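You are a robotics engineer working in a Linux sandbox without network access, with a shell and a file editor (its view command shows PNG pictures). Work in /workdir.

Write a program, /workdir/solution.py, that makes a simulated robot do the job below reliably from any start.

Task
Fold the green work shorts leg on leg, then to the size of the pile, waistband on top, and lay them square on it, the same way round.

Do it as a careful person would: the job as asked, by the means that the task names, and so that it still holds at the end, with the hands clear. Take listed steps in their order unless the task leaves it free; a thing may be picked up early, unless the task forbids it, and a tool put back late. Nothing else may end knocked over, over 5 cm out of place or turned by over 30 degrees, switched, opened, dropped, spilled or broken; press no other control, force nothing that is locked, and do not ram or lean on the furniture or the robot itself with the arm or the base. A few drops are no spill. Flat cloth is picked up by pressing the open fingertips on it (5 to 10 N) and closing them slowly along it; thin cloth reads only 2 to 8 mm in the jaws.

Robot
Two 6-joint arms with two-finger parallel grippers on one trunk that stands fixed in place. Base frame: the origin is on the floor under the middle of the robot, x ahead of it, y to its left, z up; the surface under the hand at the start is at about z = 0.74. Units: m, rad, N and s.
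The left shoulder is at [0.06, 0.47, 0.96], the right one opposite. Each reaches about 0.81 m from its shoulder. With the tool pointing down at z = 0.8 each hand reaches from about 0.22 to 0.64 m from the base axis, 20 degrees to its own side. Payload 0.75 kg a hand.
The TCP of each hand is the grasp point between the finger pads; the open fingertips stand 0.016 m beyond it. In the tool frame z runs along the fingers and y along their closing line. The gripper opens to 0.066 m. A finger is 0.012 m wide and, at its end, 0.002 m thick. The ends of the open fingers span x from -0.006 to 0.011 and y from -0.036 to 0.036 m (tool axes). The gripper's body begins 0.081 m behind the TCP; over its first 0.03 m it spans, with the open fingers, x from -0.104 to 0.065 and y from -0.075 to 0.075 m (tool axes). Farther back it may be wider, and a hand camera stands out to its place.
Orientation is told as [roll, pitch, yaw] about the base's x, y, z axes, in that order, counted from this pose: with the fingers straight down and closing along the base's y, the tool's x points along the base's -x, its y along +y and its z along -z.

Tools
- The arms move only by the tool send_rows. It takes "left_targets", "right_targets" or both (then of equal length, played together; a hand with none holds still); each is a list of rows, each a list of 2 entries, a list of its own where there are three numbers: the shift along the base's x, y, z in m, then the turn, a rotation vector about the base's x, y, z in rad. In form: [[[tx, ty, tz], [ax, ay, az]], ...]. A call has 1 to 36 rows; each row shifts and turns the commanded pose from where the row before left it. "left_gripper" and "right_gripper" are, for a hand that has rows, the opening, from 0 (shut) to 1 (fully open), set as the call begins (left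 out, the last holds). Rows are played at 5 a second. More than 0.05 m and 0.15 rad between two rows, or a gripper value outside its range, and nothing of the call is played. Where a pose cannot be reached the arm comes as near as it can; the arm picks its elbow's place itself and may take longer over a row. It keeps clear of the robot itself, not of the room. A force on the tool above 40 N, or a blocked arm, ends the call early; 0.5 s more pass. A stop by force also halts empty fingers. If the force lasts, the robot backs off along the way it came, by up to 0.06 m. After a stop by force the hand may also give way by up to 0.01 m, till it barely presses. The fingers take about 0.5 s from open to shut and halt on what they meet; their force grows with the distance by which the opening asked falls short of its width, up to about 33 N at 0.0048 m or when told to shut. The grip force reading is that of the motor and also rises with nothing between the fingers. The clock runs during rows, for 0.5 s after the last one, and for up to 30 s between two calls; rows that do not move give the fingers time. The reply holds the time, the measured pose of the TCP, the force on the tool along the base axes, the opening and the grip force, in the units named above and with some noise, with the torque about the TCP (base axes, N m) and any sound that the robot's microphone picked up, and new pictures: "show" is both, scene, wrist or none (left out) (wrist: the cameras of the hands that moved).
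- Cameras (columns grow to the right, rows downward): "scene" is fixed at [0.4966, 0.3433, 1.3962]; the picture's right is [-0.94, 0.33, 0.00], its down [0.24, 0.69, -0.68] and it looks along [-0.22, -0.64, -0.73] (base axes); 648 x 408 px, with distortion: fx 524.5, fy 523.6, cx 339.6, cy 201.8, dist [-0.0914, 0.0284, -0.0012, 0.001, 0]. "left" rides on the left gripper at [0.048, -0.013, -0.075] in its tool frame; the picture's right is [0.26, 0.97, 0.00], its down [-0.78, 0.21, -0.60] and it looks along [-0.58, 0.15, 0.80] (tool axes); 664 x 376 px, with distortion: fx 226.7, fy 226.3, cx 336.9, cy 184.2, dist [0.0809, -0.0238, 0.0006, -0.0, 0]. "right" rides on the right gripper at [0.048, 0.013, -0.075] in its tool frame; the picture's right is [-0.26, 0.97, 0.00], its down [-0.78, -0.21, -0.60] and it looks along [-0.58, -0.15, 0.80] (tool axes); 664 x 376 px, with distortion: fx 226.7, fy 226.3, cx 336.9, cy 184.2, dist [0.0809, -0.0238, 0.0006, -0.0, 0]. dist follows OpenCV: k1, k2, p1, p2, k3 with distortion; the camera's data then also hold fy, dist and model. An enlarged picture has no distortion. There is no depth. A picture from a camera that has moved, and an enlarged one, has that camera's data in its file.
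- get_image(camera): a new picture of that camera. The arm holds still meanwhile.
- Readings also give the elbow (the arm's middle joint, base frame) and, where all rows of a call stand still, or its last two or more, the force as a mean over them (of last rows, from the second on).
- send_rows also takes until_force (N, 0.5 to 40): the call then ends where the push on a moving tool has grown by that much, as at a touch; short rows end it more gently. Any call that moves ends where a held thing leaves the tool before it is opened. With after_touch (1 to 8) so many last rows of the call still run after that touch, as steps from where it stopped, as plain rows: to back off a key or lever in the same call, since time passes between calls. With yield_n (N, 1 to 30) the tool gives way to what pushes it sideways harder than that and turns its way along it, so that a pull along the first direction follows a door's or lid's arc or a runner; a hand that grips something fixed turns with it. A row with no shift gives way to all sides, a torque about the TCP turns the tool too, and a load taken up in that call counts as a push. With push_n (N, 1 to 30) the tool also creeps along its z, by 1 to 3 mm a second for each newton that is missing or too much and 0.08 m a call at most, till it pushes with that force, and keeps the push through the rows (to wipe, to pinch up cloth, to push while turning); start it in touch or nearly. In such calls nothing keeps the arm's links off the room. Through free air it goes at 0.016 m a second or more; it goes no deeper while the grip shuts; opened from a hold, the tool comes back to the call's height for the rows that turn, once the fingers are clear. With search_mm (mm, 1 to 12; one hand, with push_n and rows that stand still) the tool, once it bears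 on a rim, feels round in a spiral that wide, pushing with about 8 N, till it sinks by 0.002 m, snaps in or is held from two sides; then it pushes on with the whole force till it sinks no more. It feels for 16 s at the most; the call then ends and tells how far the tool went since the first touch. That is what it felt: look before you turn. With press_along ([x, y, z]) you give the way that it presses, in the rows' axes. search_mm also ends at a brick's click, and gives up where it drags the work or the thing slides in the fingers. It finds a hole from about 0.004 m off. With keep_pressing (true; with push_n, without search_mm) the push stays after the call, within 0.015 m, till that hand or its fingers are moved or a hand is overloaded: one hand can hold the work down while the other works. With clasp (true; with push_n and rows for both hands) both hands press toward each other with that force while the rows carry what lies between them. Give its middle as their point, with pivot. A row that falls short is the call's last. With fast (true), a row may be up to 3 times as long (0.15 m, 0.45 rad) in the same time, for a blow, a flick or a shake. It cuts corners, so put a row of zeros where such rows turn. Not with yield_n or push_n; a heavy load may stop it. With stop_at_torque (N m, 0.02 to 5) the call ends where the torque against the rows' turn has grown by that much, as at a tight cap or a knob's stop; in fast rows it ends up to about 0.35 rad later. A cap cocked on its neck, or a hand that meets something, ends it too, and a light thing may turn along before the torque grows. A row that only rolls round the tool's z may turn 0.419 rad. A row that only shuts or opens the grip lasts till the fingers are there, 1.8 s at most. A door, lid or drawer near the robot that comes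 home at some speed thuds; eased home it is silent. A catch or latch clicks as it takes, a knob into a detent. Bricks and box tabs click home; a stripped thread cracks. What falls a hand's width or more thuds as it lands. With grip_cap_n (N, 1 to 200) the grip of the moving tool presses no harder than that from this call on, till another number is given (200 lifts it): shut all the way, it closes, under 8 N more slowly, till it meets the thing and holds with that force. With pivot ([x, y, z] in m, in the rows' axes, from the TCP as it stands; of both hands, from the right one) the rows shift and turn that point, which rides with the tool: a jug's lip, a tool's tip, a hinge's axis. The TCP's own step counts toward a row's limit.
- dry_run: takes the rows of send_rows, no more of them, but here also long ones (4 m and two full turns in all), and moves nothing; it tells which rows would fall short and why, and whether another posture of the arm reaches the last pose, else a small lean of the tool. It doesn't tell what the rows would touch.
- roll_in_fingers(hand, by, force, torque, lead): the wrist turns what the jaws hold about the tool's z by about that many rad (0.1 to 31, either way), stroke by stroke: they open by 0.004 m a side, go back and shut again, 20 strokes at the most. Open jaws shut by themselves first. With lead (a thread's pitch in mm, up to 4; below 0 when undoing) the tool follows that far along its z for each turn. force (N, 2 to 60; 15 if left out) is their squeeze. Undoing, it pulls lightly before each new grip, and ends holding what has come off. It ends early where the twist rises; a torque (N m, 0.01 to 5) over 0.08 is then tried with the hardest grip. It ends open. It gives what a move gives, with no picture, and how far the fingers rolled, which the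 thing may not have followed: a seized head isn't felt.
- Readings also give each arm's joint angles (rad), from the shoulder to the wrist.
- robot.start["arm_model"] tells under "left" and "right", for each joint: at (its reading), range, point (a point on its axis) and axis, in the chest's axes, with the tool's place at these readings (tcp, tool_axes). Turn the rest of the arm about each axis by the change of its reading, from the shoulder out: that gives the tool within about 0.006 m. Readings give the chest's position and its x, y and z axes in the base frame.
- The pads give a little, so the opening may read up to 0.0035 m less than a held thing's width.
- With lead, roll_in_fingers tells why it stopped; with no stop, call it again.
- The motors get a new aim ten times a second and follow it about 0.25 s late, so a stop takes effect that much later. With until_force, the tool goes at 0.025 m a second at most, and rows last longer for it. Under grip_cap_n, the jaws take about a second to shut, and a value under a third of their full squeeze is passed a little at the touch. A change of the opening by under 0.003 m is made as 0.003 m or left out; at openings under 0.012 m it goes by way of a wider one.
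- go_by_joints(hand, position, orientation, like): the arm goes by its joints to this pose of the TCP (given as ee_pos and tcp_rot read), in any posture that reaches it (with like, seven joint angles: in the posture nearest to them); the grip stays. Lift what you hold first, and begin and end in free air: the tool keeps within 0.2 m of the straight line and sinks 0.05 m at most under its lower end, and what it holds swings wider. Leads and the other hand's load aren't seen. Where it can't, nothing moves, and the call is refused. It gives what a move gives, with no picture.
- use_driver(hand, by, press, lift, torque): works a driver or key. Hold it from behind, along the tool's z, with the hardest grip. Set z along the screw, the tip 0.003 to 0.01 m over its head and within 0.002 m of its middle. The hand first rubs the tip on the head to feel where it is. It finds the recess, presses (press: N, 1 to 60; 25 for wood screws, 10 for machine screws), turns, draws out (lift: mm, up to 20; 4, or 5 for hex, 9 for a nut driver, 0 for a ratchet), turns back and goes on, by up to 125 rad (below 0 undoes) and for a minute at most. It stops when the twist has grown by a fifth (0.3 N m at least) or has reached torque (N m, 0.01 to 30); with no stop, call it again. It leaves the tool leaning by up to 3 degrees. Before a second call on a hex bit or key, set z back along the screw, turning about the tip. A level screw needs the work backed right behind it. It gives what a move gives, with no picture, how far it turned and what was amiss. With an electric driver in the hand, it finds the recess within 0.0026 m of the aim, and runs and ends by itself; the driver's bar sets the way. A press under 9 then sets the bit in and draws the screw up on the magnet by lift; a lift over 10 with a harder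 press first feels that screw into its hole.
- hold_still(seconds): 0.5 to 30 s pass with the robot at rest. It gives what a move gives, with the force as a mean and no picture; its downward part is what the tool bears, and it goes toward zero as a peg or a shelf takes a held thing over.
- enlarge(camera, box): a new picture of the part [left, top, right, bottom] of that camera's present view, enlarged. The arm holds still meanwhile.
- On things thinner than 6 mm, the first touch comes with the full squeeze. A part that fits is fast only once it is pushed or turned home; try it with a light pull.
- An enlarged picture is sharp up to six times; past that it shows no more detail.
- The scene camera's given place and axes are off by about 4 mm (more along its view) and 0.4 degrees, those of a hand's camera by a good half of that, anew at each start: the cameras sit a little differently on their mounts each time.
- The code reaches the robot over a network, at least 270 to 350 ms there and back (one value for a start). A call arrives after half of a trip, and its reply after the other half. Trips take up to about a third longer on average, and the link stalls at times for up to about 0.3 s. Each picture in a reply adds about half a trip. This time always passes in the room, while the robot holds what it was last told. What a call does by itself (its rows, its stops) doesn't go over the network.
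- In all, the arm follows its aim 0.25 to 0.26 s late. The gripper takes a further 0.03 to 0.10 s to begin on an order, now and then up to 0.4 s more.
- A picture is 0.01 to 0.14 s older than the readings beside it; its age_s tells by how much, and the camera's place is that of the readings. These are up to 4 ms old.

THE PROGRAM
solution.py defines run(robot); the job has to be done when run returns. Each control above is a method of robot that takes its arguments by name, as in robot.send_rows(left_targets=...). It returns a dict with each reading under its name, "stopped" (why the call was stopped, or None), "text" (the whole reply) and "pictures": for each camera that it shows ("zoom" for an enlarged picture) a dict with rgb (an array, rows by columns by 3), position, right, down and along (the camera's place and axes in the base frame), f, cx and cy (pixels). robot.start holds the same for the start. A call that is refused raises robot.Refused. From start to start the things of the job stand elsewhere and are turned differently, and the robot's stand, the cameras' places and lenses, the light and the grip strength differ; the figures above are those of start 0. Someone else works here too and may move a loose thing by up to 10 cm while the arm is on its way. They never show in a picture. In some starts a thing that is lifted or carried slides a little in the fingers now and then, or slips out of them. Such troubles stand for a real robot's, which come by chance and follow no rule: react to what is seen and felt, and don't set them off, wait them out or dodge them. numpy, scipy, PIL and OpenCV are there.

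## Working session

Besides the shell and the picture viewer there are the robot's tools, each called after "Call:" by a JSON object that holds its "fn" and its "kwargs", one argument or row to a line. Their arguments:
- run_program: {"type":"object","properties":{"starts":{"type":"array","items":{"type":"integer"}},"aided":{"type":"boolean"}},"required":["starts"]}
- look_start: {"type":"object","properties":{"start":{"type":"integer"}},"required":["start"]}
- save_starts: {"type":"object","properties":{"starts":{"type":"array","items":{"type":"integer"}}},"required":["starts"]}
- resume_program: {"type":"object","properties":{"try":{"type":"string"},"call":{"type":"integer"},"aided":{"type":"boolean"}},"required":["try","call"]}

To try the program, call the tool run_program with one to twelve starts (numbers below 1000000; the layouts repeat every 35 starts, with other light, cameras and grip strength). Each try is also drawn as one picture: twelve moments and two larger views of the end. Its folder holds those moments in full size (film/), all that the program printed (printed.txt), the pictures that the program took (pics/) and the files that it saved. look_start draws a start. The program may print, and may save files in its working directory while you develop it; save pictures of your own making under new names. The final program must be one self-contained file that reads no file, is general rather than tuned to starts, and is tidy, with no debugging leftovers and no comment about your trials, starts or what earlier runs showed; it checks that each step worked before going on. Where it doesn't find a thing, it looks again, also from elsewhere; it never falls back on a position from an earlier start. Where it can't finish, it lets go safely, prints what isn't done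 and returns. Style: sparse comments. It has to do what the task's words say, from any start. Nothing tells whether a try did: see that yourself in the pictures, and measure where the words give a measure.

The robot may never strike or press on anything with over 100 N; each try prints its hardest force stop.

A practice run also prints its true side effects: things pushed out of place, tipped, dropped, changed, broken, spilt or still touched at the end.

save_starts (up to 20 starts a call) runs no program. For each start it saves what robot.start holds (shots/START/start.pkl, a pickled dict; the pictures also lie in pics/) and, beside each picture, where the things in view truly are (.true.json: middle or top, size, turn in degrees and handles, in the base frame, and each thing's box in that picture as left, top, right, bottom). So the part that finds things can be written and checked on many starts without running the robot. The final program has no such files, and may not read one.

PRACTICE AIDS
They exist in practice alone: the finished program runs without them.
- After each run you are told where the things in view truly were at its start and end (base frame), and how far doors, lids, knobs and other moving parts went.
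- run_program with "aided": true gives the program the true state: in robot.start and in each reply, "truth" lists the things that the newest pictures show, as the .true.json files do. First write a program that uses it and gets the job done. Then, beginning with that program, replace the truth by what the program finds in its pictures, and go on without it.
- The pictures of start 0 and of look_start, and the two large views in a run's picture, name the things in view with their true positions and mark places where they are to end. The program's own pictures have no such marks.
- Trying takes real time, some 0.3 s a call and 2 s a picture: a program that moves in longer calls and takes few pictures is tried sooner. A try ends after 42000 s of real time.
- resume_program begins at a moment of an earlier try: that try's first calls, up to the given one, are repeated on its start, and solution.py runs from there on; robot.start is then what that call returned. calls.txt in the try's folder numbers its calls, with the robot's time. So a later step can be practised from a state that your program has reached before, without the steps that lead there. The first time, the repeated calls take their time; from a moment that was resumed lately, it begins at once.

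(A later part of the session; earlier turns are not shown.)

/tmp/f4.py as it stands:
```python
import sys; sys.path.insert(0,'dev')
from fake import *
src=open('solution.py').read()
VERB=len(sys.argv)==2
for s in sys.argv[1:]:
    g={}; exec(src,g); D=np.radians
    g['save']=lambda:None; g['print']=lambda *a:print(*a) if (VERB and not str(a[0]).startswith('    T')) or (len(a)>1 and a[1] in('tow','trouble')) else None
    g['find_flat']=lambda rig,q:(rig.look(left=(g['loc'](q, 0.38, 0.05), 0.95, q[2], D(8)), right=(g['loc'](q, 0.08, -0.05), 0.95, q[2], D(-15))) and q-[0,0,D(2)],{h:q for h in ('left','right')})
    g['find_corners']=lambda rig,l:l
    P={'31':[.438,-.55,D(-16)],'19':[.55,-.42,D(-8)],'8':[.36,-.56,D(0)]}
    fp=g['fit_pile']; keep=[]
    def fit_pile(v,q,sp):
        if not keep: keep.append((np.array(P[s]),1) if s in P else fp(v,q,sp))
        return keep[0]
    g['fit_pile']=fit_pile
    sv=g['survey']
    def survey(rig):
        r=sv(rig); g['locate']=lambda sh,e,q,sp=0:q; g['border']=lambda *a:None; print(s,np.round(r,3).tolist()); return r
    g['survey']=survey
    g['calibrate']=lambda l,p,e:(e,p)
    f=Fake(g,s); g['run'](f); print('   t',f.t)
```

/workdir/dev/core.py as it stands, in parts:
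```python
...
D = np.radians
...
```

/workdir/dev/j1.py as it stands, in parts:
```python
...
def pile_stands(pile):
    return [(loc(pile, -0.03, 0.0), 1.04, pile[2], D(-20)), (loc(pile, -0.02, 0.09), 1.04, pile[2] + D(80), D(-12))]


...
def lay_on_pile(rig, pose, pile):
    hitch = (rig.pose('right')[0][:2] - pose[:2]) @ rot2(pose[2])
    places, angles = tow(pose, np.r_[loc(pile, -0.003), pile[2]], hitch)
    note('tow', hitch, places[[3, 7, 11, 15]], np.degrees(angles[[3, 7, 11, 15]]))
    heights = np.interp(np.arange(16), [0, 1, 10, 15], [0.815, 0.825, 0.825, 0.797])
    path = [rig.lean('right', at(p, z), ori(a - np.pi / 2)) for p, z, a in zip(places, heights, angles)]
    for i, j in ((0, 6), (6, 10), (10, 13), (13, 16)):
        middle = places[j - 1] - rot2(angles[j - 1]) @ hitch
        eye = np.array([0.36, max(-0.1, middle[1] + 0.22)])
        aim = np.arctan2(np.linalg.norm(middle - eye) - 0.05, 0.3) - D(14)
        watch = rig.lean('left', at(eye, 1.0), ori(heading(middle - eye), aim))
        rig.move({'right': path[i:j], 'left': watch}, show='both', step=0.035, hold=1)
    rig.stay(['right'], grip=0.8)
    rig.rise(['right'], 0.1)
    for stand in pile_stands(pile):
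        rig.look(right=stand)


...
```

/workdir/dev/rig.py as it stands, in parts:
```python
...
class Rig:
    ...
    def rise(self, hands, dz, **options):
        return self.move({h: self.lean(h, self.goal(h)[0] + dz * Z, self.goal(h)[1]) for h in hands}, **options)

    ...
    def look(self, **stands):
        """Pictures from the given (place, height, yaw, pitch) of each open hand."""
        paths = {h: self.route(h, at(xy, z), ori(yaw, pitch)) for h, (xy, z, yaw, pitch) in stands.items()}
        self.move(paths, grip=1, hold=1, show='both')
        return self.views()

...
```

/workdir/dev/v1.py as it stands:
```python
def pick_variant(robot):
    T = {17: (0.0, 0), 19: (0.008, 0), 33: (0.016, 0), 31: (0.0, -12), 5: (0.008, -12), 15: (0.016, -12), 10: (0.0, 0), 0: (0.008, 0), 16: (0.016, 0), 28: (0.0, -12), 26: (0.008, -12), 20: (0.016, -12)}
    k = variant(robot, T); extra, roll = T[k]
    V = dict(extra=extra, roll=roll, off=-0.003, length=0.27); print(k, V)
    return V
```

```bash
cd /workdir; python3 /tmp/f4.py 26 | grep -A3 "!! hands" | cut -c1-100; python3 /tmp/f4.py 26 | head -16 | cut -c1-100
```

```text
   !! hands 0.18513535358058086
[44 look<lay_on_pile] t=99.0 wall=1  
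    r [ 0.379 -0.28   1.048] [ 83. -12.  -0.] err [0. 0. 8.] [0. 0. 0.] F [0.2, 1.3, 0.7] Tx 0.01 w 
   t 98.99999999999997
26 {'extra': 0.008, 'roll': -12, 'off': -0.003, 'length': 0.27}
[1 look<survey] t=2.5 wall=0  
    l [0.36 0.25 0.93] [-50. -10.   0.] err [0. 0. 0.] [0. 0. 0.] F [-0.3, 0.1, -0.3] Tx -0.03 w 0.0
    r [ 0.36 -0.1   0.93] [ 50. -10.   0.] err [0. 0. 0.] [-0.  0. -0.] F [0.2, 1.3, 0.7] Tx 0.01 w 
[2 look<survey] t=5.4 wall=0  
    r [ 0.38 -0.45  1.04] [  0. -15.   0.] err [0. 0. 0.] [-0.  0. -0.] F [0.2, 1.3, 0.7] Tx 0.0 w 0
== survey [0.2351, 0.1685, -0.0478] [0.4037, -0.3684, 0.0527] 0.3339
26 [[0.235, 0.168, -0.048], [0.404, -0.368, 0.053]]
[3 hover<stroke] t=8.5 wall=0  
    l [0.504 0.356 0.772] [-12.4  -0.    0. ] err [0. 0. 0.] [ 0. -0. -0.] F [-0.3, 0.1, -0.3] Tx -0
    r [ 0.425 -0.041  0.772] [-12.4  -0.    0. ] err [-0.  0.  0.] [-0.  0. -0.] F [0.2, 1.3, 0.7] T
[4 press<stroke] t=10.4 wall=0  
    l [0.504 0.356 0.746] [-12.4  -0.    0. ] err [0. 0. 0.] [0. 0. 0.] F [-0.3, 0.1, -0.3] Tx -0.01
    r [ 0.425 -0.041  0.746] [-12.4  -0.    0. ] err [0. 0. 0.] [0. 0. 0.] F [0.2, 1.3, 0.7] Tx -0.0
[5 stroke<slide] t=12.1 wall=0  
    l [0.398 0.338 0.746] [12.4 -0.   0. ] err [0. 0. 8.] [ 0.  0. -0.] F [-0.3, 0.1, -0.3] Tx 0.01 Exception ignored on flushing sys.stdout:
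BrokenPipeError: [Errno 32] Broken pipe
```

```bash
cd /workdir; python3 - <<'EOF'
s=open('dev/j1.py').read()
s=s.replace("""    rig.rise(['right'], 0.1)
    for stand in pile_stands(pile):
        rig.look(right=stand)
""","""    rig.rise(['right'], 0.1)
    for stand in pile_stands(pile):
        rig.look(right=stand, left=([0.36, 0.15], 1.0, D(-60), 0))
""")
open('dev/j1.py','w').write(s)
EOF
python3 dev/build.py dev/core.py dev/rig.py dev/dbg.py dev/v1.py dev/j1.py; python3 /tmp/f4.py 26 17 | cut -c1-100
```

```text
26 [[0.235, 0.168, -0.048], [0.404, -0.368, 0.053]]
== tow [-0.125, -0.097] [[0.4941, -0.267], [0.4896, -0.3607], [0.4233, -0.4457], [0.281, -0.472]] [5
   t 98.99999999999997
17 [[0.277, 0.11, -0.003], [0.472, -0.395, -0.035]]
== tow [-0.125, -0.097] [[0.5563, -0.2605], [0.5991, -0.3609], [0.5466, -0.4731], [0.3403, -0.4878]]
   t 99.59999999999997
```

Call:
{"fn": "run_program", "kwargs": {
  "starts": [17,19,33,31,5,15,10,0,16,28,26,20],
  "aided": true
}}

```text
start 17: the program ran to its end; ended at 127 s after 47 calls; force stops 0; side effects: none; picture: runs/016_start17/film.png
truly, at the start (base frame, m): green work shorts middle [0.518, 0.12, 0.743], its own corners (two of the hem, then the upper outer ends) [[0.28, 0.437, 0.746], [0.28, -0.197, 0.746], [0.76, -0.079, 0.747], [0.759, 0.314, 0.751]], the middle of its top edge [0.76, 0.12, 0.742], 100% lying open
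truly, at the end (base frame, m): green work shorts middle [0.465, -0.417, 0.781], its own corners (two of the hem, then the upper outer ends) [[0.506, -0.588, 0.778], [0.486, -0.588, 0.766], [0.598, -0.517, 0.782], [0.6, -0.5, 0.769]], the middle of its top edge [0.644, -0.327, 0.782], 31% lying open; folded work shorts middle [0.472, -0.42, 0.764], turned -92.0 degrees; folded work shorts middle [0.452, -0.419, 0.748], turned -94.0 degrees

start 19: the program ran to its end; ended at 126 s after 46 calls; force stops 0; side effects: none; picture: runs/016_start19/film.png
truly, at the start (base frame, m): green work shorts middle [0.518, 0.12, 0.743], its own corners (two of the hem, then the upper outer ends) [[0.28, 0.437, 0.746], [0.28, -0.197, 0.746], [0.76, -0.079, 0.747], [0.759, 0.314, 0.751]], the middle of its top edge [0.76, 0.12, 0.742], 100% lying open
truly, at the end (base frame, m): green work shorts middle [0.626, -0.472, 0.77], its own corners (two of the hem, then the upper outer ends) [[0.621, -0.624, 0.749], [0.57, -0.627, 0.741], [0.688, -0.619, 0.744], [0.712, -0.591, 0.744]], the middle of its top edge [0.811, -0.477, 0.761], 29% lying open; folded work shorts middle [0.511, -0.382, 0.764], turned -168.0 degrees; folded work shorts middle [0.523, -0.378, 0.748], turned -158.0 degrees; laundry detergent middle [0.85, -0.57, 0.881], turned -82.0 degrees

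start 33: the program crashed; ended at 81 s after 34 calls; force stops 0; side effects: ws shorts is still touched; picture: runs/016_start33/film.png
truly, at the start (base frame, m): green work shorts middle [0.418, 0.12, 0.743], its own corners (two of the hem, then the upper outer ends) [[0.18, 0.437, 0.746], [0.18, -0.197, 0.746], [0.66, -0.079, 0.747], [0.659, 0.314, 0.751]], the middle of its top edge [0.66, 0.12, 0.742], 100% lying open
truly, at the end (base frame, m): green work shorts middle [0.409, 0.056, 0.748], its own corners (two of the hem, then the upper outer ends) [[0.357, 0.007, 0.741], [0.461, -0.237, 0.751], [0.481, 0.238, 0.772], [0.494, 0.28, 0.752]], the middle of its top edge [0.311, 0.273, 0.747], 49% lying open; folded work shorts middle [0.342, -0.433, 0.748], turned -82.0 degrees; folded work shorts middle [0.36, -0.435, 0.764], turned -80.0 degrees
Traceback (most recent call last):
  File "solution.py", line 789, in run
    save()
    ~~~~^^
  File "solution.py", line 527, in save
    pickle.dump(LOG, open('log.pkl', 'wb')); pickle.dump(NOTES, open('notes.pkl', 'wb'))
                                             ~~~~~~~~~~~^^^^^^^^^^^^^^^^^^^^^^^^^^^^^^^^
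_pickle.PicklingError: Can't pickle <class '<run_path>.Trouble'>: import of module '<run_path>' failed

start 31: the program ran to its end; ended at 116 s after 46 calls; force stops 0; side effects: none; picture: runs/016_start31/film.png
truly, at the start (base frame, m): green work shorts middle [0.418, 0.02, 0.743], its own corners (two of the hem, then the upper outer ends) [[0.18, 0.337, 0.746], [0.18, -0.297, 0.746], [0.659, -0.179, 0.747], [0.659, 0.214, 0.751]], the middle of its top edge [0.66, 0.02, 0.742], 100% lying open; folded work shorts middle [0.438, -0.55, 0.764], turned -106.0 degrees; folded work shorts middle [0.428, -0.535, 0.748], turned -109.0 degrees
truly, at the end (base frame, m): green work shorts middle [0.439, -0.535, 0.781], its own corners (two of the hem, then the upper outer ends) [[0.429, -0.704, 0.793], [0.419, -0.713, 0.771], [0.541, -0.667, 0.778], [0.559, -0.634, 0.771]], the middle of its top edge [0.632, -0.499, 0.79], 31% lying open; folded work shorts middle [0.438, -0.55, 0.764], turned -106.0 degrees; folded work shorts middle [0.428, -0.535, 0.748], turned -109.0 degrees; lid middle [0.75, -0.67, 1.006], turned -82.0 degrees; laundry detergent middle [0.75, -0.67, 0.881], turned -82.0 degrees

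start 5: the program crashed; ended at 82 s after 32 calls; force stops 0; side effects: ws shorts is still touched; picture: runs/016_start5/film.png
truly, at the start (base frame, m): green work shorts middle [0.418, 0.02, 0.743], its own corners (two of the hem, then the upper outer ends) [[0.18, 0.337, 0.746], [0.18, -0.297, 0.746], [0.659, -0.179, 0.747], [0.659, 0.214, 0.751]], the middle of its top edge [0.66, 0.02, 0.742], 100% lying open; folded work shorts middle [0.479, -0.518, 0.764], turned -70.0 degrees; folded work shorts middle [0.455, -0.512, 0.748], turned -72.0 degrees
truly, at the end (base frame, m): green work shorts middle [0.4, 0.029, 0.749], its own corners (two of the hem, then the upper outer ends) [[0.379, -0.049, 0.745], [0.455, -0.254, 0.756], [0.465, 0.211, 0.779], [0.469, 0.252, 0.752]], the middle of its top edge [0.303, 0.245, 0.746], 47% lying open
Traceback (most recent call last):
  File "solution.py", line 789, in run
    save()
    ~~~~^^
  File "solution.py", line 527, in save
    pickle.dump(LOG, open('log.pkl', 'wb')); pickle.dump(NOTES, open('notes.pkl', 'wb'))
                                             ~~~~~~~~~~~^^^^^^^^^^^^^^^^^^^^^^^^^^^^^^^^
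_pickle.PicklingError: Can't pickle <class '<run_path>.Trouble'>: import of module '<run_path>' failed

start 15: the program crashed; ended at 67 s after 27 calls; force stops 0; side effects: none; picture: runs/016_start15/film.png
truly, at the start (base frame, m): green work shorts middle [0.418, -0.03, 0.743], its own corners (two of the hem, then the upper outer ends) [[0.18, 0.287, 0.746], [0.18, -0.347, 0.746], [0.659, -0.229, 0.747], [0.659, 0.164, 0.751]], the middle of its top edge [0.66, -0.03, 0.742], 100% lying open; folded work shorts middle [0.388, -0.557, 0.764], turned -86.0 degrees; folded work shorts middle [0.369, -0.558, 0.748], turned -89.0 degrees
truly, at the end (base frame, m): green work shorts middle [0.403, 0.048, 0.75], its own corners (two of the hem, then the upper outer ends) [[0.392, -0.043, 0.742], [0.492, -0.249, 0.75], [0.497, 0.235, 0.75], [0.44, 0.258, 0.742]], the middle of its top edge [0.321, 0.276, 0.752], 49% lying open; folded work shorts middle [0.388, -0.557, 0.764], turned -86.0 degrees; folded work shorts middle [0.369, -0.558, 0.748], turned -89.0 degrees
Traceback (most recent call last):
  File "solution.py", line 789, in run
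    save()
    ~~~~^^
  File "solution.py", line 527, in save
    pickle.dump(LOG, open('log.pkl', 'wb')); pickle.dump(NOTES, open('notes.pkl', 'wb'))
                                             ~~~~~~~~~~~^^^^^^^^^^^^^^^^^^^^^^^^^^^^^^^^
_pickle.PicklingError: Can't pickle <class '<run_path>.Trouble'>: import of module '<run_path>' failed

start 10: the program ran to its end; ended at 122 s after 45 calls; force stops 0; side effects: none; picture: runs/016_start10/film.png
truly, at the start (base frame, m): green work shorts middle [0.468, 0.12, 0.743], its own corners (two of the hem, then the upper outer ends) [[0.23, 0.437, 0.746], [0.23, -0.197, 0.746], [0.71, -0.079, 0.747], [0.709, 0.314, 0.751]], the middle of its top edge [0.71, 0.12, 0.742], 100% lying open
truly, at the end (base frame, m): green work shorts middle [0.547, -0.396, 0.781], its own corners (two of the hem, then the upper outer ends) [[0.64, -0.54, 0.784], [0.639, -0.537, 0.773], [0.71, -0.452, 0.776], [0.705, -0.42, 0.764]], the middle of its top edge [0.688, -0.261, 0.769], 31% lying open; folded work shorts middle [0.548, -0.414, 0.764], turned -73.0 degrees; folded work shorts middle [0.527, -0.41, 0.748], turned -76.0 degrees; lid middle [0.8, -0.57, 1.006], turned -82.0 degrees; laundry detergent middle [0.8, -0.57, 0.881], turned -82.0 degrees

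start 0: the program ran to its end; ended at 124 s after 48 calls; force stops 0; side effects: none; picture: runs/016_start0/film.png
truly, at the start (base frame, m): green work shorts middle [0.468, -0.08, 0.743], its own corners (two of the hem, then the upper outer ends) [[0.23, 0.237, 0.746], [0.23, -0.397, 0.746], [0.709, -0.279, 0.747], [0.709, 0.114, 0.751]], the middle of its top edge [0.71, -0.08, 0.742], 100% lying open
truly, at the end (base frame, m): green work shorts middle [0.515, -0.621, 0.781], its own corners (two of the hem, then the upper outer ends) [[0.548, -0.779, 0.787], [0.523, -0.788, 0.773], [0.63, -0.745, 0.785], [0.634, -0.726, 0.77]], the middle of its top edge [0.706, -0.566, 0.774], 31% lying open; folded work shorts middle [0.515, -0.634, 0.764], turned -100.0 degrees; folded work shorts middle [0.5, -0.624, 0.748], turned -102.0 degrees; laundry detergent middle [0.8, -0.77, 0.881], turned -82.0 degrees

start 16: the program crashed; ended at 70 s after 28 calls; force stops 0; side effects: none; picture: runs/016_start16/film.png
truly, at the start (base frame, m): green work shorts middle [0.418, 0.07, 0.743], its own corners (two of the hem, then the upper outer ends) [[0.18, 0.387, 0.746], [0.18, -0.247, 0.746], [0.659, -0.129, 0.747], [0.659, 0.264, 0.751]], the middle of its top edge [0.66, 0.07, 0.742], 100% lying open; folded work shorts middle [0.387, -0.466, 0.764], turned -68.0 degrees; folded work shorts middle [0.362, -0.46, 0.748], turned -71.0 degrees
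truly, at the end (base frame, m): green work shorts middle [0.389, 0.021, 0.746], its own corners (two of the hem, then the upper outer ends) [[0.495, -0.248, 0.741], [0.51, -0.239, 0.767], [0.483, 0.248, 0.762], [0.49, 0.238, 0.742]], the middle of its top edge [0.312, 0.28, 0.745], 49% lying open; folded work shorts middle [0.387, -0.466, 0.764], turned -68.0 degrees; folded work shorts middle [0.362, -0.46, 0.748], turned -71.0 degrees
Traceback (most recent call last):
  File "solution.py", line 789, in run
    save()
    ~~~~^^
  File "solution.py", line 527, in save
    pickle.dump(LOG, open('log.pkl', 'wb')); pickle.dump(NOTES, open('notes.pkl', 'wb'))
                                             ~~~~~~~~~~~^^^^^^^^^^^^^^^^^^^^^^^^^^^^^^^^
_pickle.PicklingError: Can't pickle <class '<run_path>.Trouble'>: import of module '<run_path>' failed

start 28: the program ran to its end; ended at 119 s after 47 calls; force stops 0; side effects: none; picture: runs/016_start28/film.png
truly, at the start (base frame, m): green work shorts middle [0.47, 0.022, 0.743], its own corners (two of the hem, then the upper outer ends) [[0.234, 0.341, 0.747], [0.23, -0.293, 0.747], [0.71, -0.178, 0.747], [0.712, 0.215, 0.751]], the middle of its top edge [0.712, 0.02, 0.742], 100% lying open; folded work shorts middle [0.352, -0.577, 0.764], turned -97.0 degrees; folded work shorts middle [0.334, -0.568, 0.748], turned -99.0 degrees
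truly, at the end (base frame, m): green work shorts middle [0.348, -0.559, 0.782], its own corners (two of the hem, then the upper outer ends) [[0.385, -0.72, 0.792], [0.365, -0.729, 0.773], [0.48, -0.663, 0.792], [0.482, -0.646, 0.771]], the middle of its top edge [0.534, -0.479, 0.777], 31% lying open; folded work shorts middle [0.352, -0.577, 0.764], turned -97.0 degrees; folded work shorts middle [0.334, -0.568, 0.748], turned -99.0 degrees

start 26: the program ran to its end; ended at 128 s after 48 calls; force stops 0; side effects: none; picture: runs/016_start26/film.png
truly, at the start (base frame, m): green work shorts middle [0.469, 0.133, 0.743], its own corners (two of the hem, then the upper outer ends) [[0.242, 0.458, 0.746], [0.221, -0.176, 0.746], [0.704, -0.073, 0.747], [0.716, 0.319, 0.751]], the middle of its top edge [0.711, 0.125, 0.742], 100% lying open; folded work shorts middle [0.39, -0.453, 0.764], turned -90.0 degrees; folded work shorts middle [0.37, -0.455, 0.748], turned -93.0 degrees
truly, at the end (base frame, m): green work shorts middle [0.374, -0.415, 0.782], its own corners (two of the hem, then the upper outer ends) [[0.454, -0.563, 0.784], [0.421, -0.572, 0.774], [0.518, -0.498, 0.793], [0.518, -0.483, 0.777]], the middle of its top edge [0.539, -0.305, 0.786], 30% lying open; folded work shorts middle [0.39, -0.453, 0.764], turned -90.0 degrees; folded work shorts middle [0.37, -0.455, 0.748], turned -93.0 degrees

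start 20: the program crashed; ended at 69 s after 28 calls; force stops 0; side effects: none; picture: runs/016_start20/film.png
truly, at the start (base frame, m): green work shorts middle [0.418, 0.02, 0.743], its own corners (two of the hem, then the upper outer ends) [[0.18, 0.337, 0.746], [0.18, -0.297, 0.746], [0.659, -0.179, 0.747], [0.659, 0.214, 0.751]], the middle of its top edge [0.66, 0.02, 0.742], 100% lying open; folded work shorts middle [0.394, -0.504, 0.764], turned -101.0 degrees; folded work shorts middle [0.38, -0.493, 0.748], turned -104.0 degrees
truly, at the end (base frame, m): green work shorts middle [0.403, 0.046, 0.75], its own corners (two of the hem, then the upper outer ends) [[0.381, -0.039, 0.742], [0.494, -0.247, 0.755], [0.495, 0.235, 0.76], [0.45, 0.262, 0.741]], the middle of its top edge [0.314, 0.278, 0.768], 49% lying open; folded work shorts middle [0.394, -0.504, 0.764], turned -101.0 degrees; folded work shorts middle [0.38, -0.493, 0.748], turned -104.0 degrees
Traceback (most recent call last):
  File "solution.py", line 789, in run
    save()
    ~~~~^^
  File "solution.py", line 527, in save
    pickle.dump(LOG, open('log.pkl', 'wb')); pickle.dump(NOTES, open('notes.pkl', 'wb'))
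                                             ~~~~~~~~~~~^^^^^^^^^^^^^^^^^^^^^^^^^^^^^^^^
_pickle.PicklingError: Can't pickle <class '<run_path>.Trouble'>: import of module '<run_path>' failed
```

```bash
cd /workdir; cat dev/core.py
```

```text
import numpy as np
import cv2
from scipy.spatial import cKDTree
from scipy.spatial.transform import Rotation as Rot

HANDS = ('left', 'right')
SHOULDER = {'left': np.array([0.06, 0.47, 0.96]), 'right': np.array([0.06, -0.47, 0.96])}
UPPER, FORE, HAND, CRANK = 0.3059, 0.300, 0.1997, 0.1974
DOWN = np.diag([-1.0, 1.0, -1.0])
TIP = np.array([0.0025, 0, 0.016])
HULL = np.array([(x, y, z) for x, w, z in [(0.065, 0.035, -0.081), (0.035, 0.075, -0.081), (-0.035, 0.075, -0.081),
                                           (-0.104, 0.03, -0.081), (0.02, 0.055, -0.04), (0.04, 0.05, -0.15)] for y in (w, -w)])
TURNS = np.stack(np.meshgrid(*[np.linspace(-1, 1, 15)] * 2, [0.0]), -1).reshape(-1, 3)
ZT = 0.742
Z = np.array([0, 0, 1.0])
PRESS = [0, 0, -1]
D = np.radians


# ---------------------------------------------------------------- geometry

def u(a):
    return np.array([np.cos(a), np.sin(a)])


def at(xy, z):
    return np.array([xy[0], xy[1], z])


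def rot2(a):
    return np.array([[np.cos(a), -np.sin(a)], [np.sin(a), np.cos(a)]])


def turn(v):
    return Rot.from_rotvec(v).as_matrix()


def between(A, B):
    return Rot.from_matrix(B @ A.T).as_rotvec()


def heading(v):
    return np.arctan2(v[1], v[0])


def wrap(a):
    return (a + np.pi) % (2 * np.pi) - np.pi


def ori(yaw=0.0, pitch=0.0, roll=0.0):
    """Tool axes; pitch leans the fingers toward the heading, roll to its left."""
    return Rot.from_euler('ZXY', [yaw, roll, -pitch]).as_matrix() @ DOWN


def posture(hand, tip, R):
    """Wrist distance, azimuth and the slopes of upper arm and forearm."""
    w = tip - R @ TIP - HAND * R[..., 2] - SHOULDER[hand]
    r = np.hypot(w[..., 0], w[..., 1])
    d = np.hypot(r, w[..., 2])
    upper = np.arctan2(r, w[..., 2]) - np.arccos(np.minimum(1.0, (UPPER**2 + d * d - FORE**2) / (2 * UPPER * d)))
    fore = np.arctan2(r - UPPER * np.sin(upper), w[..., 2] - UPPER * np.cos(upper))
    return d, np.arctan2(w[..., 1], w[..., 0]), upper, fore


def strain(hand, tip, R, sink=0.0):
    """How far a pose exceeds the arm's range or meets the table or the robot's plate."""
    d, az, upper, fore = posture(hand, tip - sink * Z, R)
    ca, sa, cb, sb = np.cos(az), np.sin(az), np.cos(fore), np.sin(fore)
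    B = np.moveaxis(np.array([[sb * ca, sb * sa, cb], [-sa, ca, 0 * ca], [cb * ca, cb * sa, -sb]]), (0, 1), (-2, -1)) @ R
    q5 = np.arctan2(B[..., 1, 2], B[..., 2, 2])
    q6 = np.arccos(np.clip(B[..., 0, 2], -1, 1))
    ax = B[..., 1, :] * np.cos(q5)[..., None] - B[..., 2, :] * np.sin(q5)[..., None]
    q7 = np.arctan2(-ax[..., 0], ax[..., 1])
    hull = tip + (HULL - TIP) @ np.swapaxes(R, -1, -2)
    return np.maximum([d - 0.588, 0.1 * (upper - CRANK - 1.17), 0.1 * (abs(q5) - 1.3), 0.1 * (0.45 - q6), 0.1 * (q6 - 2.1),
                       0.1 * (abs(q7) - 2.8), ZT + 0.015 - hull[..., 2].min(-1),
                       np.minimum(0.183 - hull[..., 0], 0.845 - hull[..., 2]).max(-1)], 0)


def hinges(hand, tip, R, point):
    """Turn and shift at a point of the hand per unit of each joint's and the base's error."""
    _, az, upper, fore = posture(hand, tip, R)
    side = at(u(az + np.pi / 2), 0)
    along = at(np.sin(fore) * u(az), np.cos(fore))
    bend = np.cross(along, R[:, 2])
    A = np.array([Z, side, side, along, bend / np.linalg.norm(bend), R[:, 2]])
    S = SHOULDER[hand]
    P = np.array([S, S, S + UPPER * at(np.sin(upper) * u(az), np.cos(upper))] + [tip - R @ TIP] * 3)
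    return np.block([[A.T, np.zeros((3, 3))], [np.cross(A, point - P).T, np.eye(3)]])


def tool(reading, hand):
    R = Rot.from_euler('xyz', reading[hand + '_tcp_rot']).as_matrix() @ DOWN
    return reading[hand + '_ee_pos'] + R @ TIP, R


# ---------------------------------------------------------------- pictures

class View:
    """A picture with its camera; `place` applies the calibration."""

    def __init__(self, camera, reading):
        pic = reading['pictures'][camera]
        self.camera, self.rgb = camera, pic['rgb']
        self.K = np.array([[pic['f'], 0, pic['cx']], [0, pic.get('fy', pic['f']), pic['cy']], [0, 0, 1]])
        self.dist = np.array(pic.get('dist', np.zeros(5)), float)
        self.o = self.o0 = np.array(pic['position'], float)
        self.A = self.A0 = np.array([pic['right'], pic['down'], pic['along']], float).T
        self.J = np.zeros((6, len(SPREAD)))
        if camera == 'scene':
            self.J[:, 30:] = np.eye(6)
        else:
            k = 15 * HANDS.index(camera)
            self.J[:, k:k + 9] = hinges(camera, *tool(reading, camera), self.o0)
            self.J[:, k + 9:k + 15] = np.kron(np.eye(2), self.A0)

    def place(self, errors):
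        e = self.J @ errors
        self.o, self.A = self.o0 + e[3:], turn(e[:3]) @ self.A0
        return self

    def local(self, px):
        n = cv2.undistortPoints(np.asarray(px, float).reshape(-1, 1, 2), self.K, self.dist).reshape(-1, 2)
        return np.c_[n, np.ones(len(n))]

    def hit(self, local, z):
        d = local @ self.A.T
        return self.o[:2] + d[:, :2] * ((z - self.o[2]) / np.minimum(d[:, 2], -1e-3))[:, None]

    def project(self, P):
        c = (np.asarray(P, float) - self.o) @ self.A
        depth = np.maximum(c[..., 2], 0.01)
        x, y = c[..., 0] / depth, c[..., 1] / depth
        k1, k2, p1, p2, _ = self.dist
        r2 = x * x + y * y
        s = 1 + k1 * r2 + k2 * r2 * r2
        px = np.stack([x * s + 2 * p1 * x * y + p2 * (r2 + 2 * x * x), y * s + p1 * (r2 + 2 * y * y) + 2 * p2 * x * y], -1)
        px = px * self.K.diagonal()[:2] + self.K[:2, 2]
        px[(c[..., 2] < 0.01) | (r2 > 3.2)] = -99
        return px

    def inside(self, px, margin=0):
        h, w = self.rgb.shape[:2]
        return (px[..., 0] >= margin) & (px[..., 1] >= margin) & (px[..., 0] < w - 1 - margin) & (px[..., 1] < h - 1 - margin)

    def sample(self, image, px):
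        h, w = image.shape[:2]
        return image[np.clip(np.rint(px[..., 1]).astype(int), 0, h - 1), np.clip(np.rint(px[..., 0]).astype(int), 0, w - 1)]

    def white(self):
        """The colour cast, from the brightest part of the table."""
        P = np.stack(np.meshgrid(np.arange(0.22, 0.78, 0.006), np.arange(-0.72, 0.5, 0.006), [ZT]), -1).reshape(-1, 3)
        px = self.project(P)
        c = self.sample(cv2.blur(self.rgb, (3, 3)), px[self.inside(px)]).astype(float)
        c = c[c.max(1) < 253] if (c.max(1) < 253).mean() > 0.5 else c
        w = np.log(np.median(c[c.min(1) >= np.percentile(c.min(1), 92)], 0) + 2)
        return w - w[1]

    def segment(self, white):
        L = np.log(cv2.GaussianBlur(self.rgb.astype('f4'), (0, 0), 1.0) + 2) - white.astype('f4')
        self.light, g, y = L[..., 1], L[..., 1] - L[..., 0], L[..., 1] - L[..., 2]
        self.green = clean((g > 0.035) & (y > 0.13) & (g + 0.6 * y > 0.15) & (g < 0.3) & (self.light > 3.2))
        self.tan = clean((g < 0.01) & (y - g > 0.17) & (y > 0.09) & (self.light > 3.9))
        self.rim = self.outline(self.green, np.exp(self.light), 5)
        self.tan_rim = self.outline(self.tan, np.exp(L[..., 2]) - np.exp(L[..., 0]), 12)
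        return self

    def outline(self, mask, field, reach):
        """Rays through the mask's edge, where the field rises most and a lighter ground is within reach, and a pixel farther out."""
        pts, normals = [np.zeros((0, 2))], [np.zeros((0, 2))]
        k = np.arange(-5, reach + 0.1, 0.5)
        for c in cv2.findContours(mask, cv2.RETR_LIST, cv2.CHAIN_APPROX_NONE)[0]:
            c = c[:, 0].astype(float)
            if len(c) < 50:
                continue
            t = np.roll(c, -3, 0) - np.roll(c, 3, 0)
            n = np.c_[-t[:, 1], t[:, 0]] / np.maximum(np.linalg.norm(t, axis=1), 1e-6)[:, None]
            q = (c[:, None] + k[None, :, None] * n[:, None]).astype('f4')
            light, rise = (cv2.remap(f, q[..., 0], q[..., 1], cv2.INTER_LINEAR, borderMode=cv2.BORDER_REPLICATE) for f in (self.light, field))
            ok = self.inside(c, 6) & (light[:, -3:].mean(1) > light[:, :3].mean(1) + 1 / reach)
            slope = np.maximum(np.diff(rise[:, :21], axis=1), 0)**2 + 1e-9
            pts.append((c + ((slope * (k[1:21] - 0.25)).sum(1) / slope.sum(1))[:, None] * n)[ok][::3])
            normals.append(n[ok][::3])
        pts, normals = np.vstack(pts), np.vstack(normals)
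        if len(pts) < 10:
            return np.zeros((0, 3)), np.zeros((0, 3))
        return self.local(pts), self.local(pts + normals)

    def edges(self, rim, low, high):
        """Edge points of a slab between two levels, their outward normals and the size of a pixel there."""
        g = self.hit(rim[0], low)
        n = self.hit(rim[1], low) - g
        size = np.linalg.norm(n, axis=1) + 1e-9
        far = ((g - self.o[:2]) * n).sum(1) > 0
        return np.where(far[:, None], self.hit(rim[0], high), g), n / size[:, None], size


def clean(mask, k=5):
    disc = cv2.getStructuringElement(cv2.MORPH_ELLIPSE, (k, k))
    return cv2.morphologyEx(cv2.morphologyEx(mask.astype('u1'), cv2.MORPH_OPEN, disc), cv2.MORPH_CLOSE, np.ones((3, 3), 'u1'))


class Shape:
    def __init__(self, polygon):
        self.polygon = np.asarray(polygon, float)
        sign = np.sign(cv2.contourArea(self.polygon.astype('f4'), True))
        P, N = [], []
        for a, b in zip(self.polygon, np.roll(self.polygon, -1, 0)):
            length = np.linalg.norm(b - a)
            k = int(length / 0.002) + 1
            P.append(a + (b - a) * ((np.arange(k) + 0.5) / k)[:, None])
            N.append(np.tile(sign * np.array([b[1] - a[1], a[0] - b[0]]) / length, (k, 1)))
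        self.P, self.N = np.vstack(P), np.vstack(N)
        self.tree = cKDTree(np.c_[self.P, 0.02 * self.N])

    def match(self, pose, g, n):
        """Nearest like-facing outline points: their distance, the offset along their normals, the normals."""
        R = rot2(pose[2])
        p = (g - pose[:2]) @ R
        gap, i = self.tree.query(np.c_[p, 0.02 * n @ R])
        return gap, ((p - self.P[i]) * self.N[i]).sum(1), self.N[i] @ R.T


def loc(pose, s, l=0.0):
    return pose[:2] + rot2(pose[2]) @ [s, l]


# Half of the shorts' outline, from the hem line toward the waist and from the centre seam outward.
HALF = np.array([(0.188, 0), (0.185, 0.006), (0.175, 0.0125), (0.16, 0.017), (-0.002, 0.034), (-0.003, 0.321), (0.16, 0.306),
                 (0.175, 0.302), (0.19, 0.29), (0.21, 0.289), (0.26, 0.28), (0.3, 0.2695), (0.34, 0.255), (0.38, 0.237),
                 (0.41, 0.221), (0.44, 0.204), (0.48, 0.204), (0.48, 0)])
FLAT = Shape(np.vstack([HALF, HALF[-2:0:-1] * [1, -1]]))
SEAT = Shape(np.vstack([HALF[8:], HALF[-2:7:-1] * [1, -1]]))
SIDE = {'left': 1, 'right': -1}
LEG = {h: Shape(HALF[:9] * [1, k]) for h, k in SIDE.items()}
HALVED = Shape(HALF * [1, -1])
# Folded shorts, from their middle toward the waistband and toward the centre seam.
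FOLDED = Shape([(-0.136, 0.157), (0.134, 0.157), (0.134, -0.036), (0.095, -0.037), (0.06, -0.06), (0.06, -0.133), (0.047, -0.147),
                (-0.1, -0.135), (-0.136, -0.127)])

# Likely errors: per arm six joints, the base and the camera's mount; then the scene camera.
MOUNT = [0.004] * 3 + [0.002] * 3
SPREAD = np.array(([0.005, 0.006, 0.008, 0.048, 0.025, 0.05] + [0.004] * 3 + MOUNT) * 2 + [0.007] * 3 + [0.004] * 3)


def calibrate(looks, poses, errors, scales=(0.03, 0.02, 0.012, 0.008, 0.005, 0.003, 0.002, 0.002, 0.002)):
    """Fits the arms' and cameras' errors and the flat shorts' pose at each look to all their outlines."""
    m, poses = len(SPREAD), np.array(poses, float)
    size = m + poses.size
    for scale in scales:
        H, b = np.zeros((size, size)), np.zeros(size)
        H[:m, :m], b[:m] = np.diag(SPREAD**-2), -errors / SPREAD**2
        H[m:, m:] = np.eye(poses.size) * 100
        for i, views in enumerate(looks):
            own = slice(m + 3 * i, m + 3 * i + 3)
            for view in views:
                g, n, pixel = view.place(errors).edges(view.rim, ZT - 0.001, ZT - 0.001)
                gap, r, N = FLAT.match(poses[i], g, n)
                sigma = np.hypot(0.7 * pixel, 0.001)
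                w = (gap < 0.02 + 3 * scale) * (pixel < 0.01) / (5 * sigma)**2 / (1 + (r / np.maximum(scale, sigma))**2)
                ray = np.c_[g - view.o[:2], np.full(len(g), ZT - view.o[2])]
                lift = np.c_[N, -(N * ray[:, :2]).sum(1) / ray[:, 2]]
                arm = g - poses[i, :2]
                G = np.zeros((len(g), size))
                G[:, :m] = np.c_[np.cross(ray, lift), lift] @ view.J
                G[:, own] = np.c_[-N, N[:, 0] * arm[:, 1] - N[:, 1] * arm[:, 0]]
                H += G.T @ (w[:, None] * G)
                b -= G.T @ (w * r)
            if i:
                G = np.zeros((3, size))
                G[:, own], G[:, own.start - 3:own.start] = np.eye(3), -np.eye(3)
                r = poses[i] - poses[i - 1]
                w = np.array([1, 1, 0.1]) / 0.0005**2 / (1 + (np.linalg.norm(r * [1, 1, 0.3]) / (0.5 * scale))**4)
                H += G.T @ (w[:, None] * G)
                b -= G.T @ (w * r)
        step = np.linalg.solve(H, b)
        errors, poses = errors + step[:m], poses + step[m:].reshape(-1, 3)
    return errors, poses


def gather(views, low, high, part='rim'):
    """The sharp edge points of several views, with normals and weights."""
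    g, n, pixel = (np.concatenate(x) for x in zip(*[v.edges(getattr(v, part), low, high) for v in views]))
    keep = pixel < 0.008
    return g[keep], n[keep], np.hypot(pixel[keep], 0.002)**-2


def refine(shape, edges, pose, scales=(0.02, 0.012, 0.008, 0.005, 0.004, 0.003)):
    g, n, weight = edges
    for scale in scales:
        gap, r, N = shape.match(pose, g, n)
        w = (gap < 0.015 + 2 * scale) * weight / (1 + (r / scale)**2)
        arm = g - pose[:2]
        G = np.c_[N, N[:, 1] * arm[:, 0] - N[:, 0] * arm[:, 1]]
        pose = pose + np.linalg.solve(G.T @ (w[:, None] * G) + np.diag([3e5, 3e5, 1e4]), G.T @ (w * r))
    return pose


def support(shape, edges, pose, tolerance=0.008):
    """The share of the shape's outline that edges were seen on, and the share of the edges near it that lie on it."""
    g, n, _ = edges
    gap, r, _ = shape.match(pose, g, n)
    on = (gap < 0.025) & (abs(r) < tolerance)
    if not on.any():
        return 0.0, 0.0
    seen = cKDTree((g[on] - pose[:2]) @ rot2(pose[2])).query(shape.P)[0] < tolerance + 0.006
    return seen.mean(), on.sum() / (gap < 0.08).sum()


def locate(shape, edges, guess, span=(0.15, 0.15, 0.3)):
    """The pose within a span of the guess at which the shape suits the edges best."""
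    near = np.linalg.norm(edges[0] - guess[:2], axis=1) < np.linalg.norm(shape.P, axis=1).max() + 1.5 * max(span[:2])
    g, n = (x[near][::max(1, near.sum() // 200)] for x in edges[:2])
    best = []
    for da in np.linspace(-span[2], span[2], 1 + 2 * int(np.ceil(span[2] / 0.08))):
        R = rot2(guess[2] + da)
        i, j = np.nonzero(n @ R @ shape.N[::3].T > 0.93)
        votes = g[i] - shape.P[::3][j] @ R.T - guess[:2]
        bins = [np.arange(-s - 0.03, s + 0.031, 0.01) for s in span[:2]]
        count = cv2.GaussianBlur(np.histogram2d(*votes.T, bins)[0], (0, 0), 1.0)
        a, b = np.unravel_index(count.argmax(), count.shape)
        best.append((count[a, b], bins[0][a] + 0.005, bins[1][b] + 0.005, da))
    poses = [refine(shape, edges, guess + np.array(b[1:])) for b in sorted(best)[-3:]]
    return max(poses, key=lambda pose: support(shape, edges, pose)[0])


def border(edges, point, facing, length, depth=0.04):
    """How far out a straight border lies at the point, and how it is turned; None if too little of it shows."""
    g, n, weight = edges
    p = (g - point) @ rot2(facing)
    keep = (n @ u(facing) > 0.9) & (abs(p[:, 0]) < depth) & (abs(p[:, 1]) < length / 2)
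    if keep.sum() < 8 or np.ptp(p[keep, 1]) < 0.3 * length:
        return None
    G, out, line = np.c_[np.ones(keep.sum()), -p[keep, 1]], p[keep, 0], np.array([np.median(p[keep, 0]), 0])
    for scale in (0.015, 0.008, 0.004, 0.003):
        w = weight[keep] / (1 + ((out - G @ line) / scale)**2)
        line = np.linalg.solve(G.T @ (w[:, None] * G), G.T @ (w * out))
    return line
```

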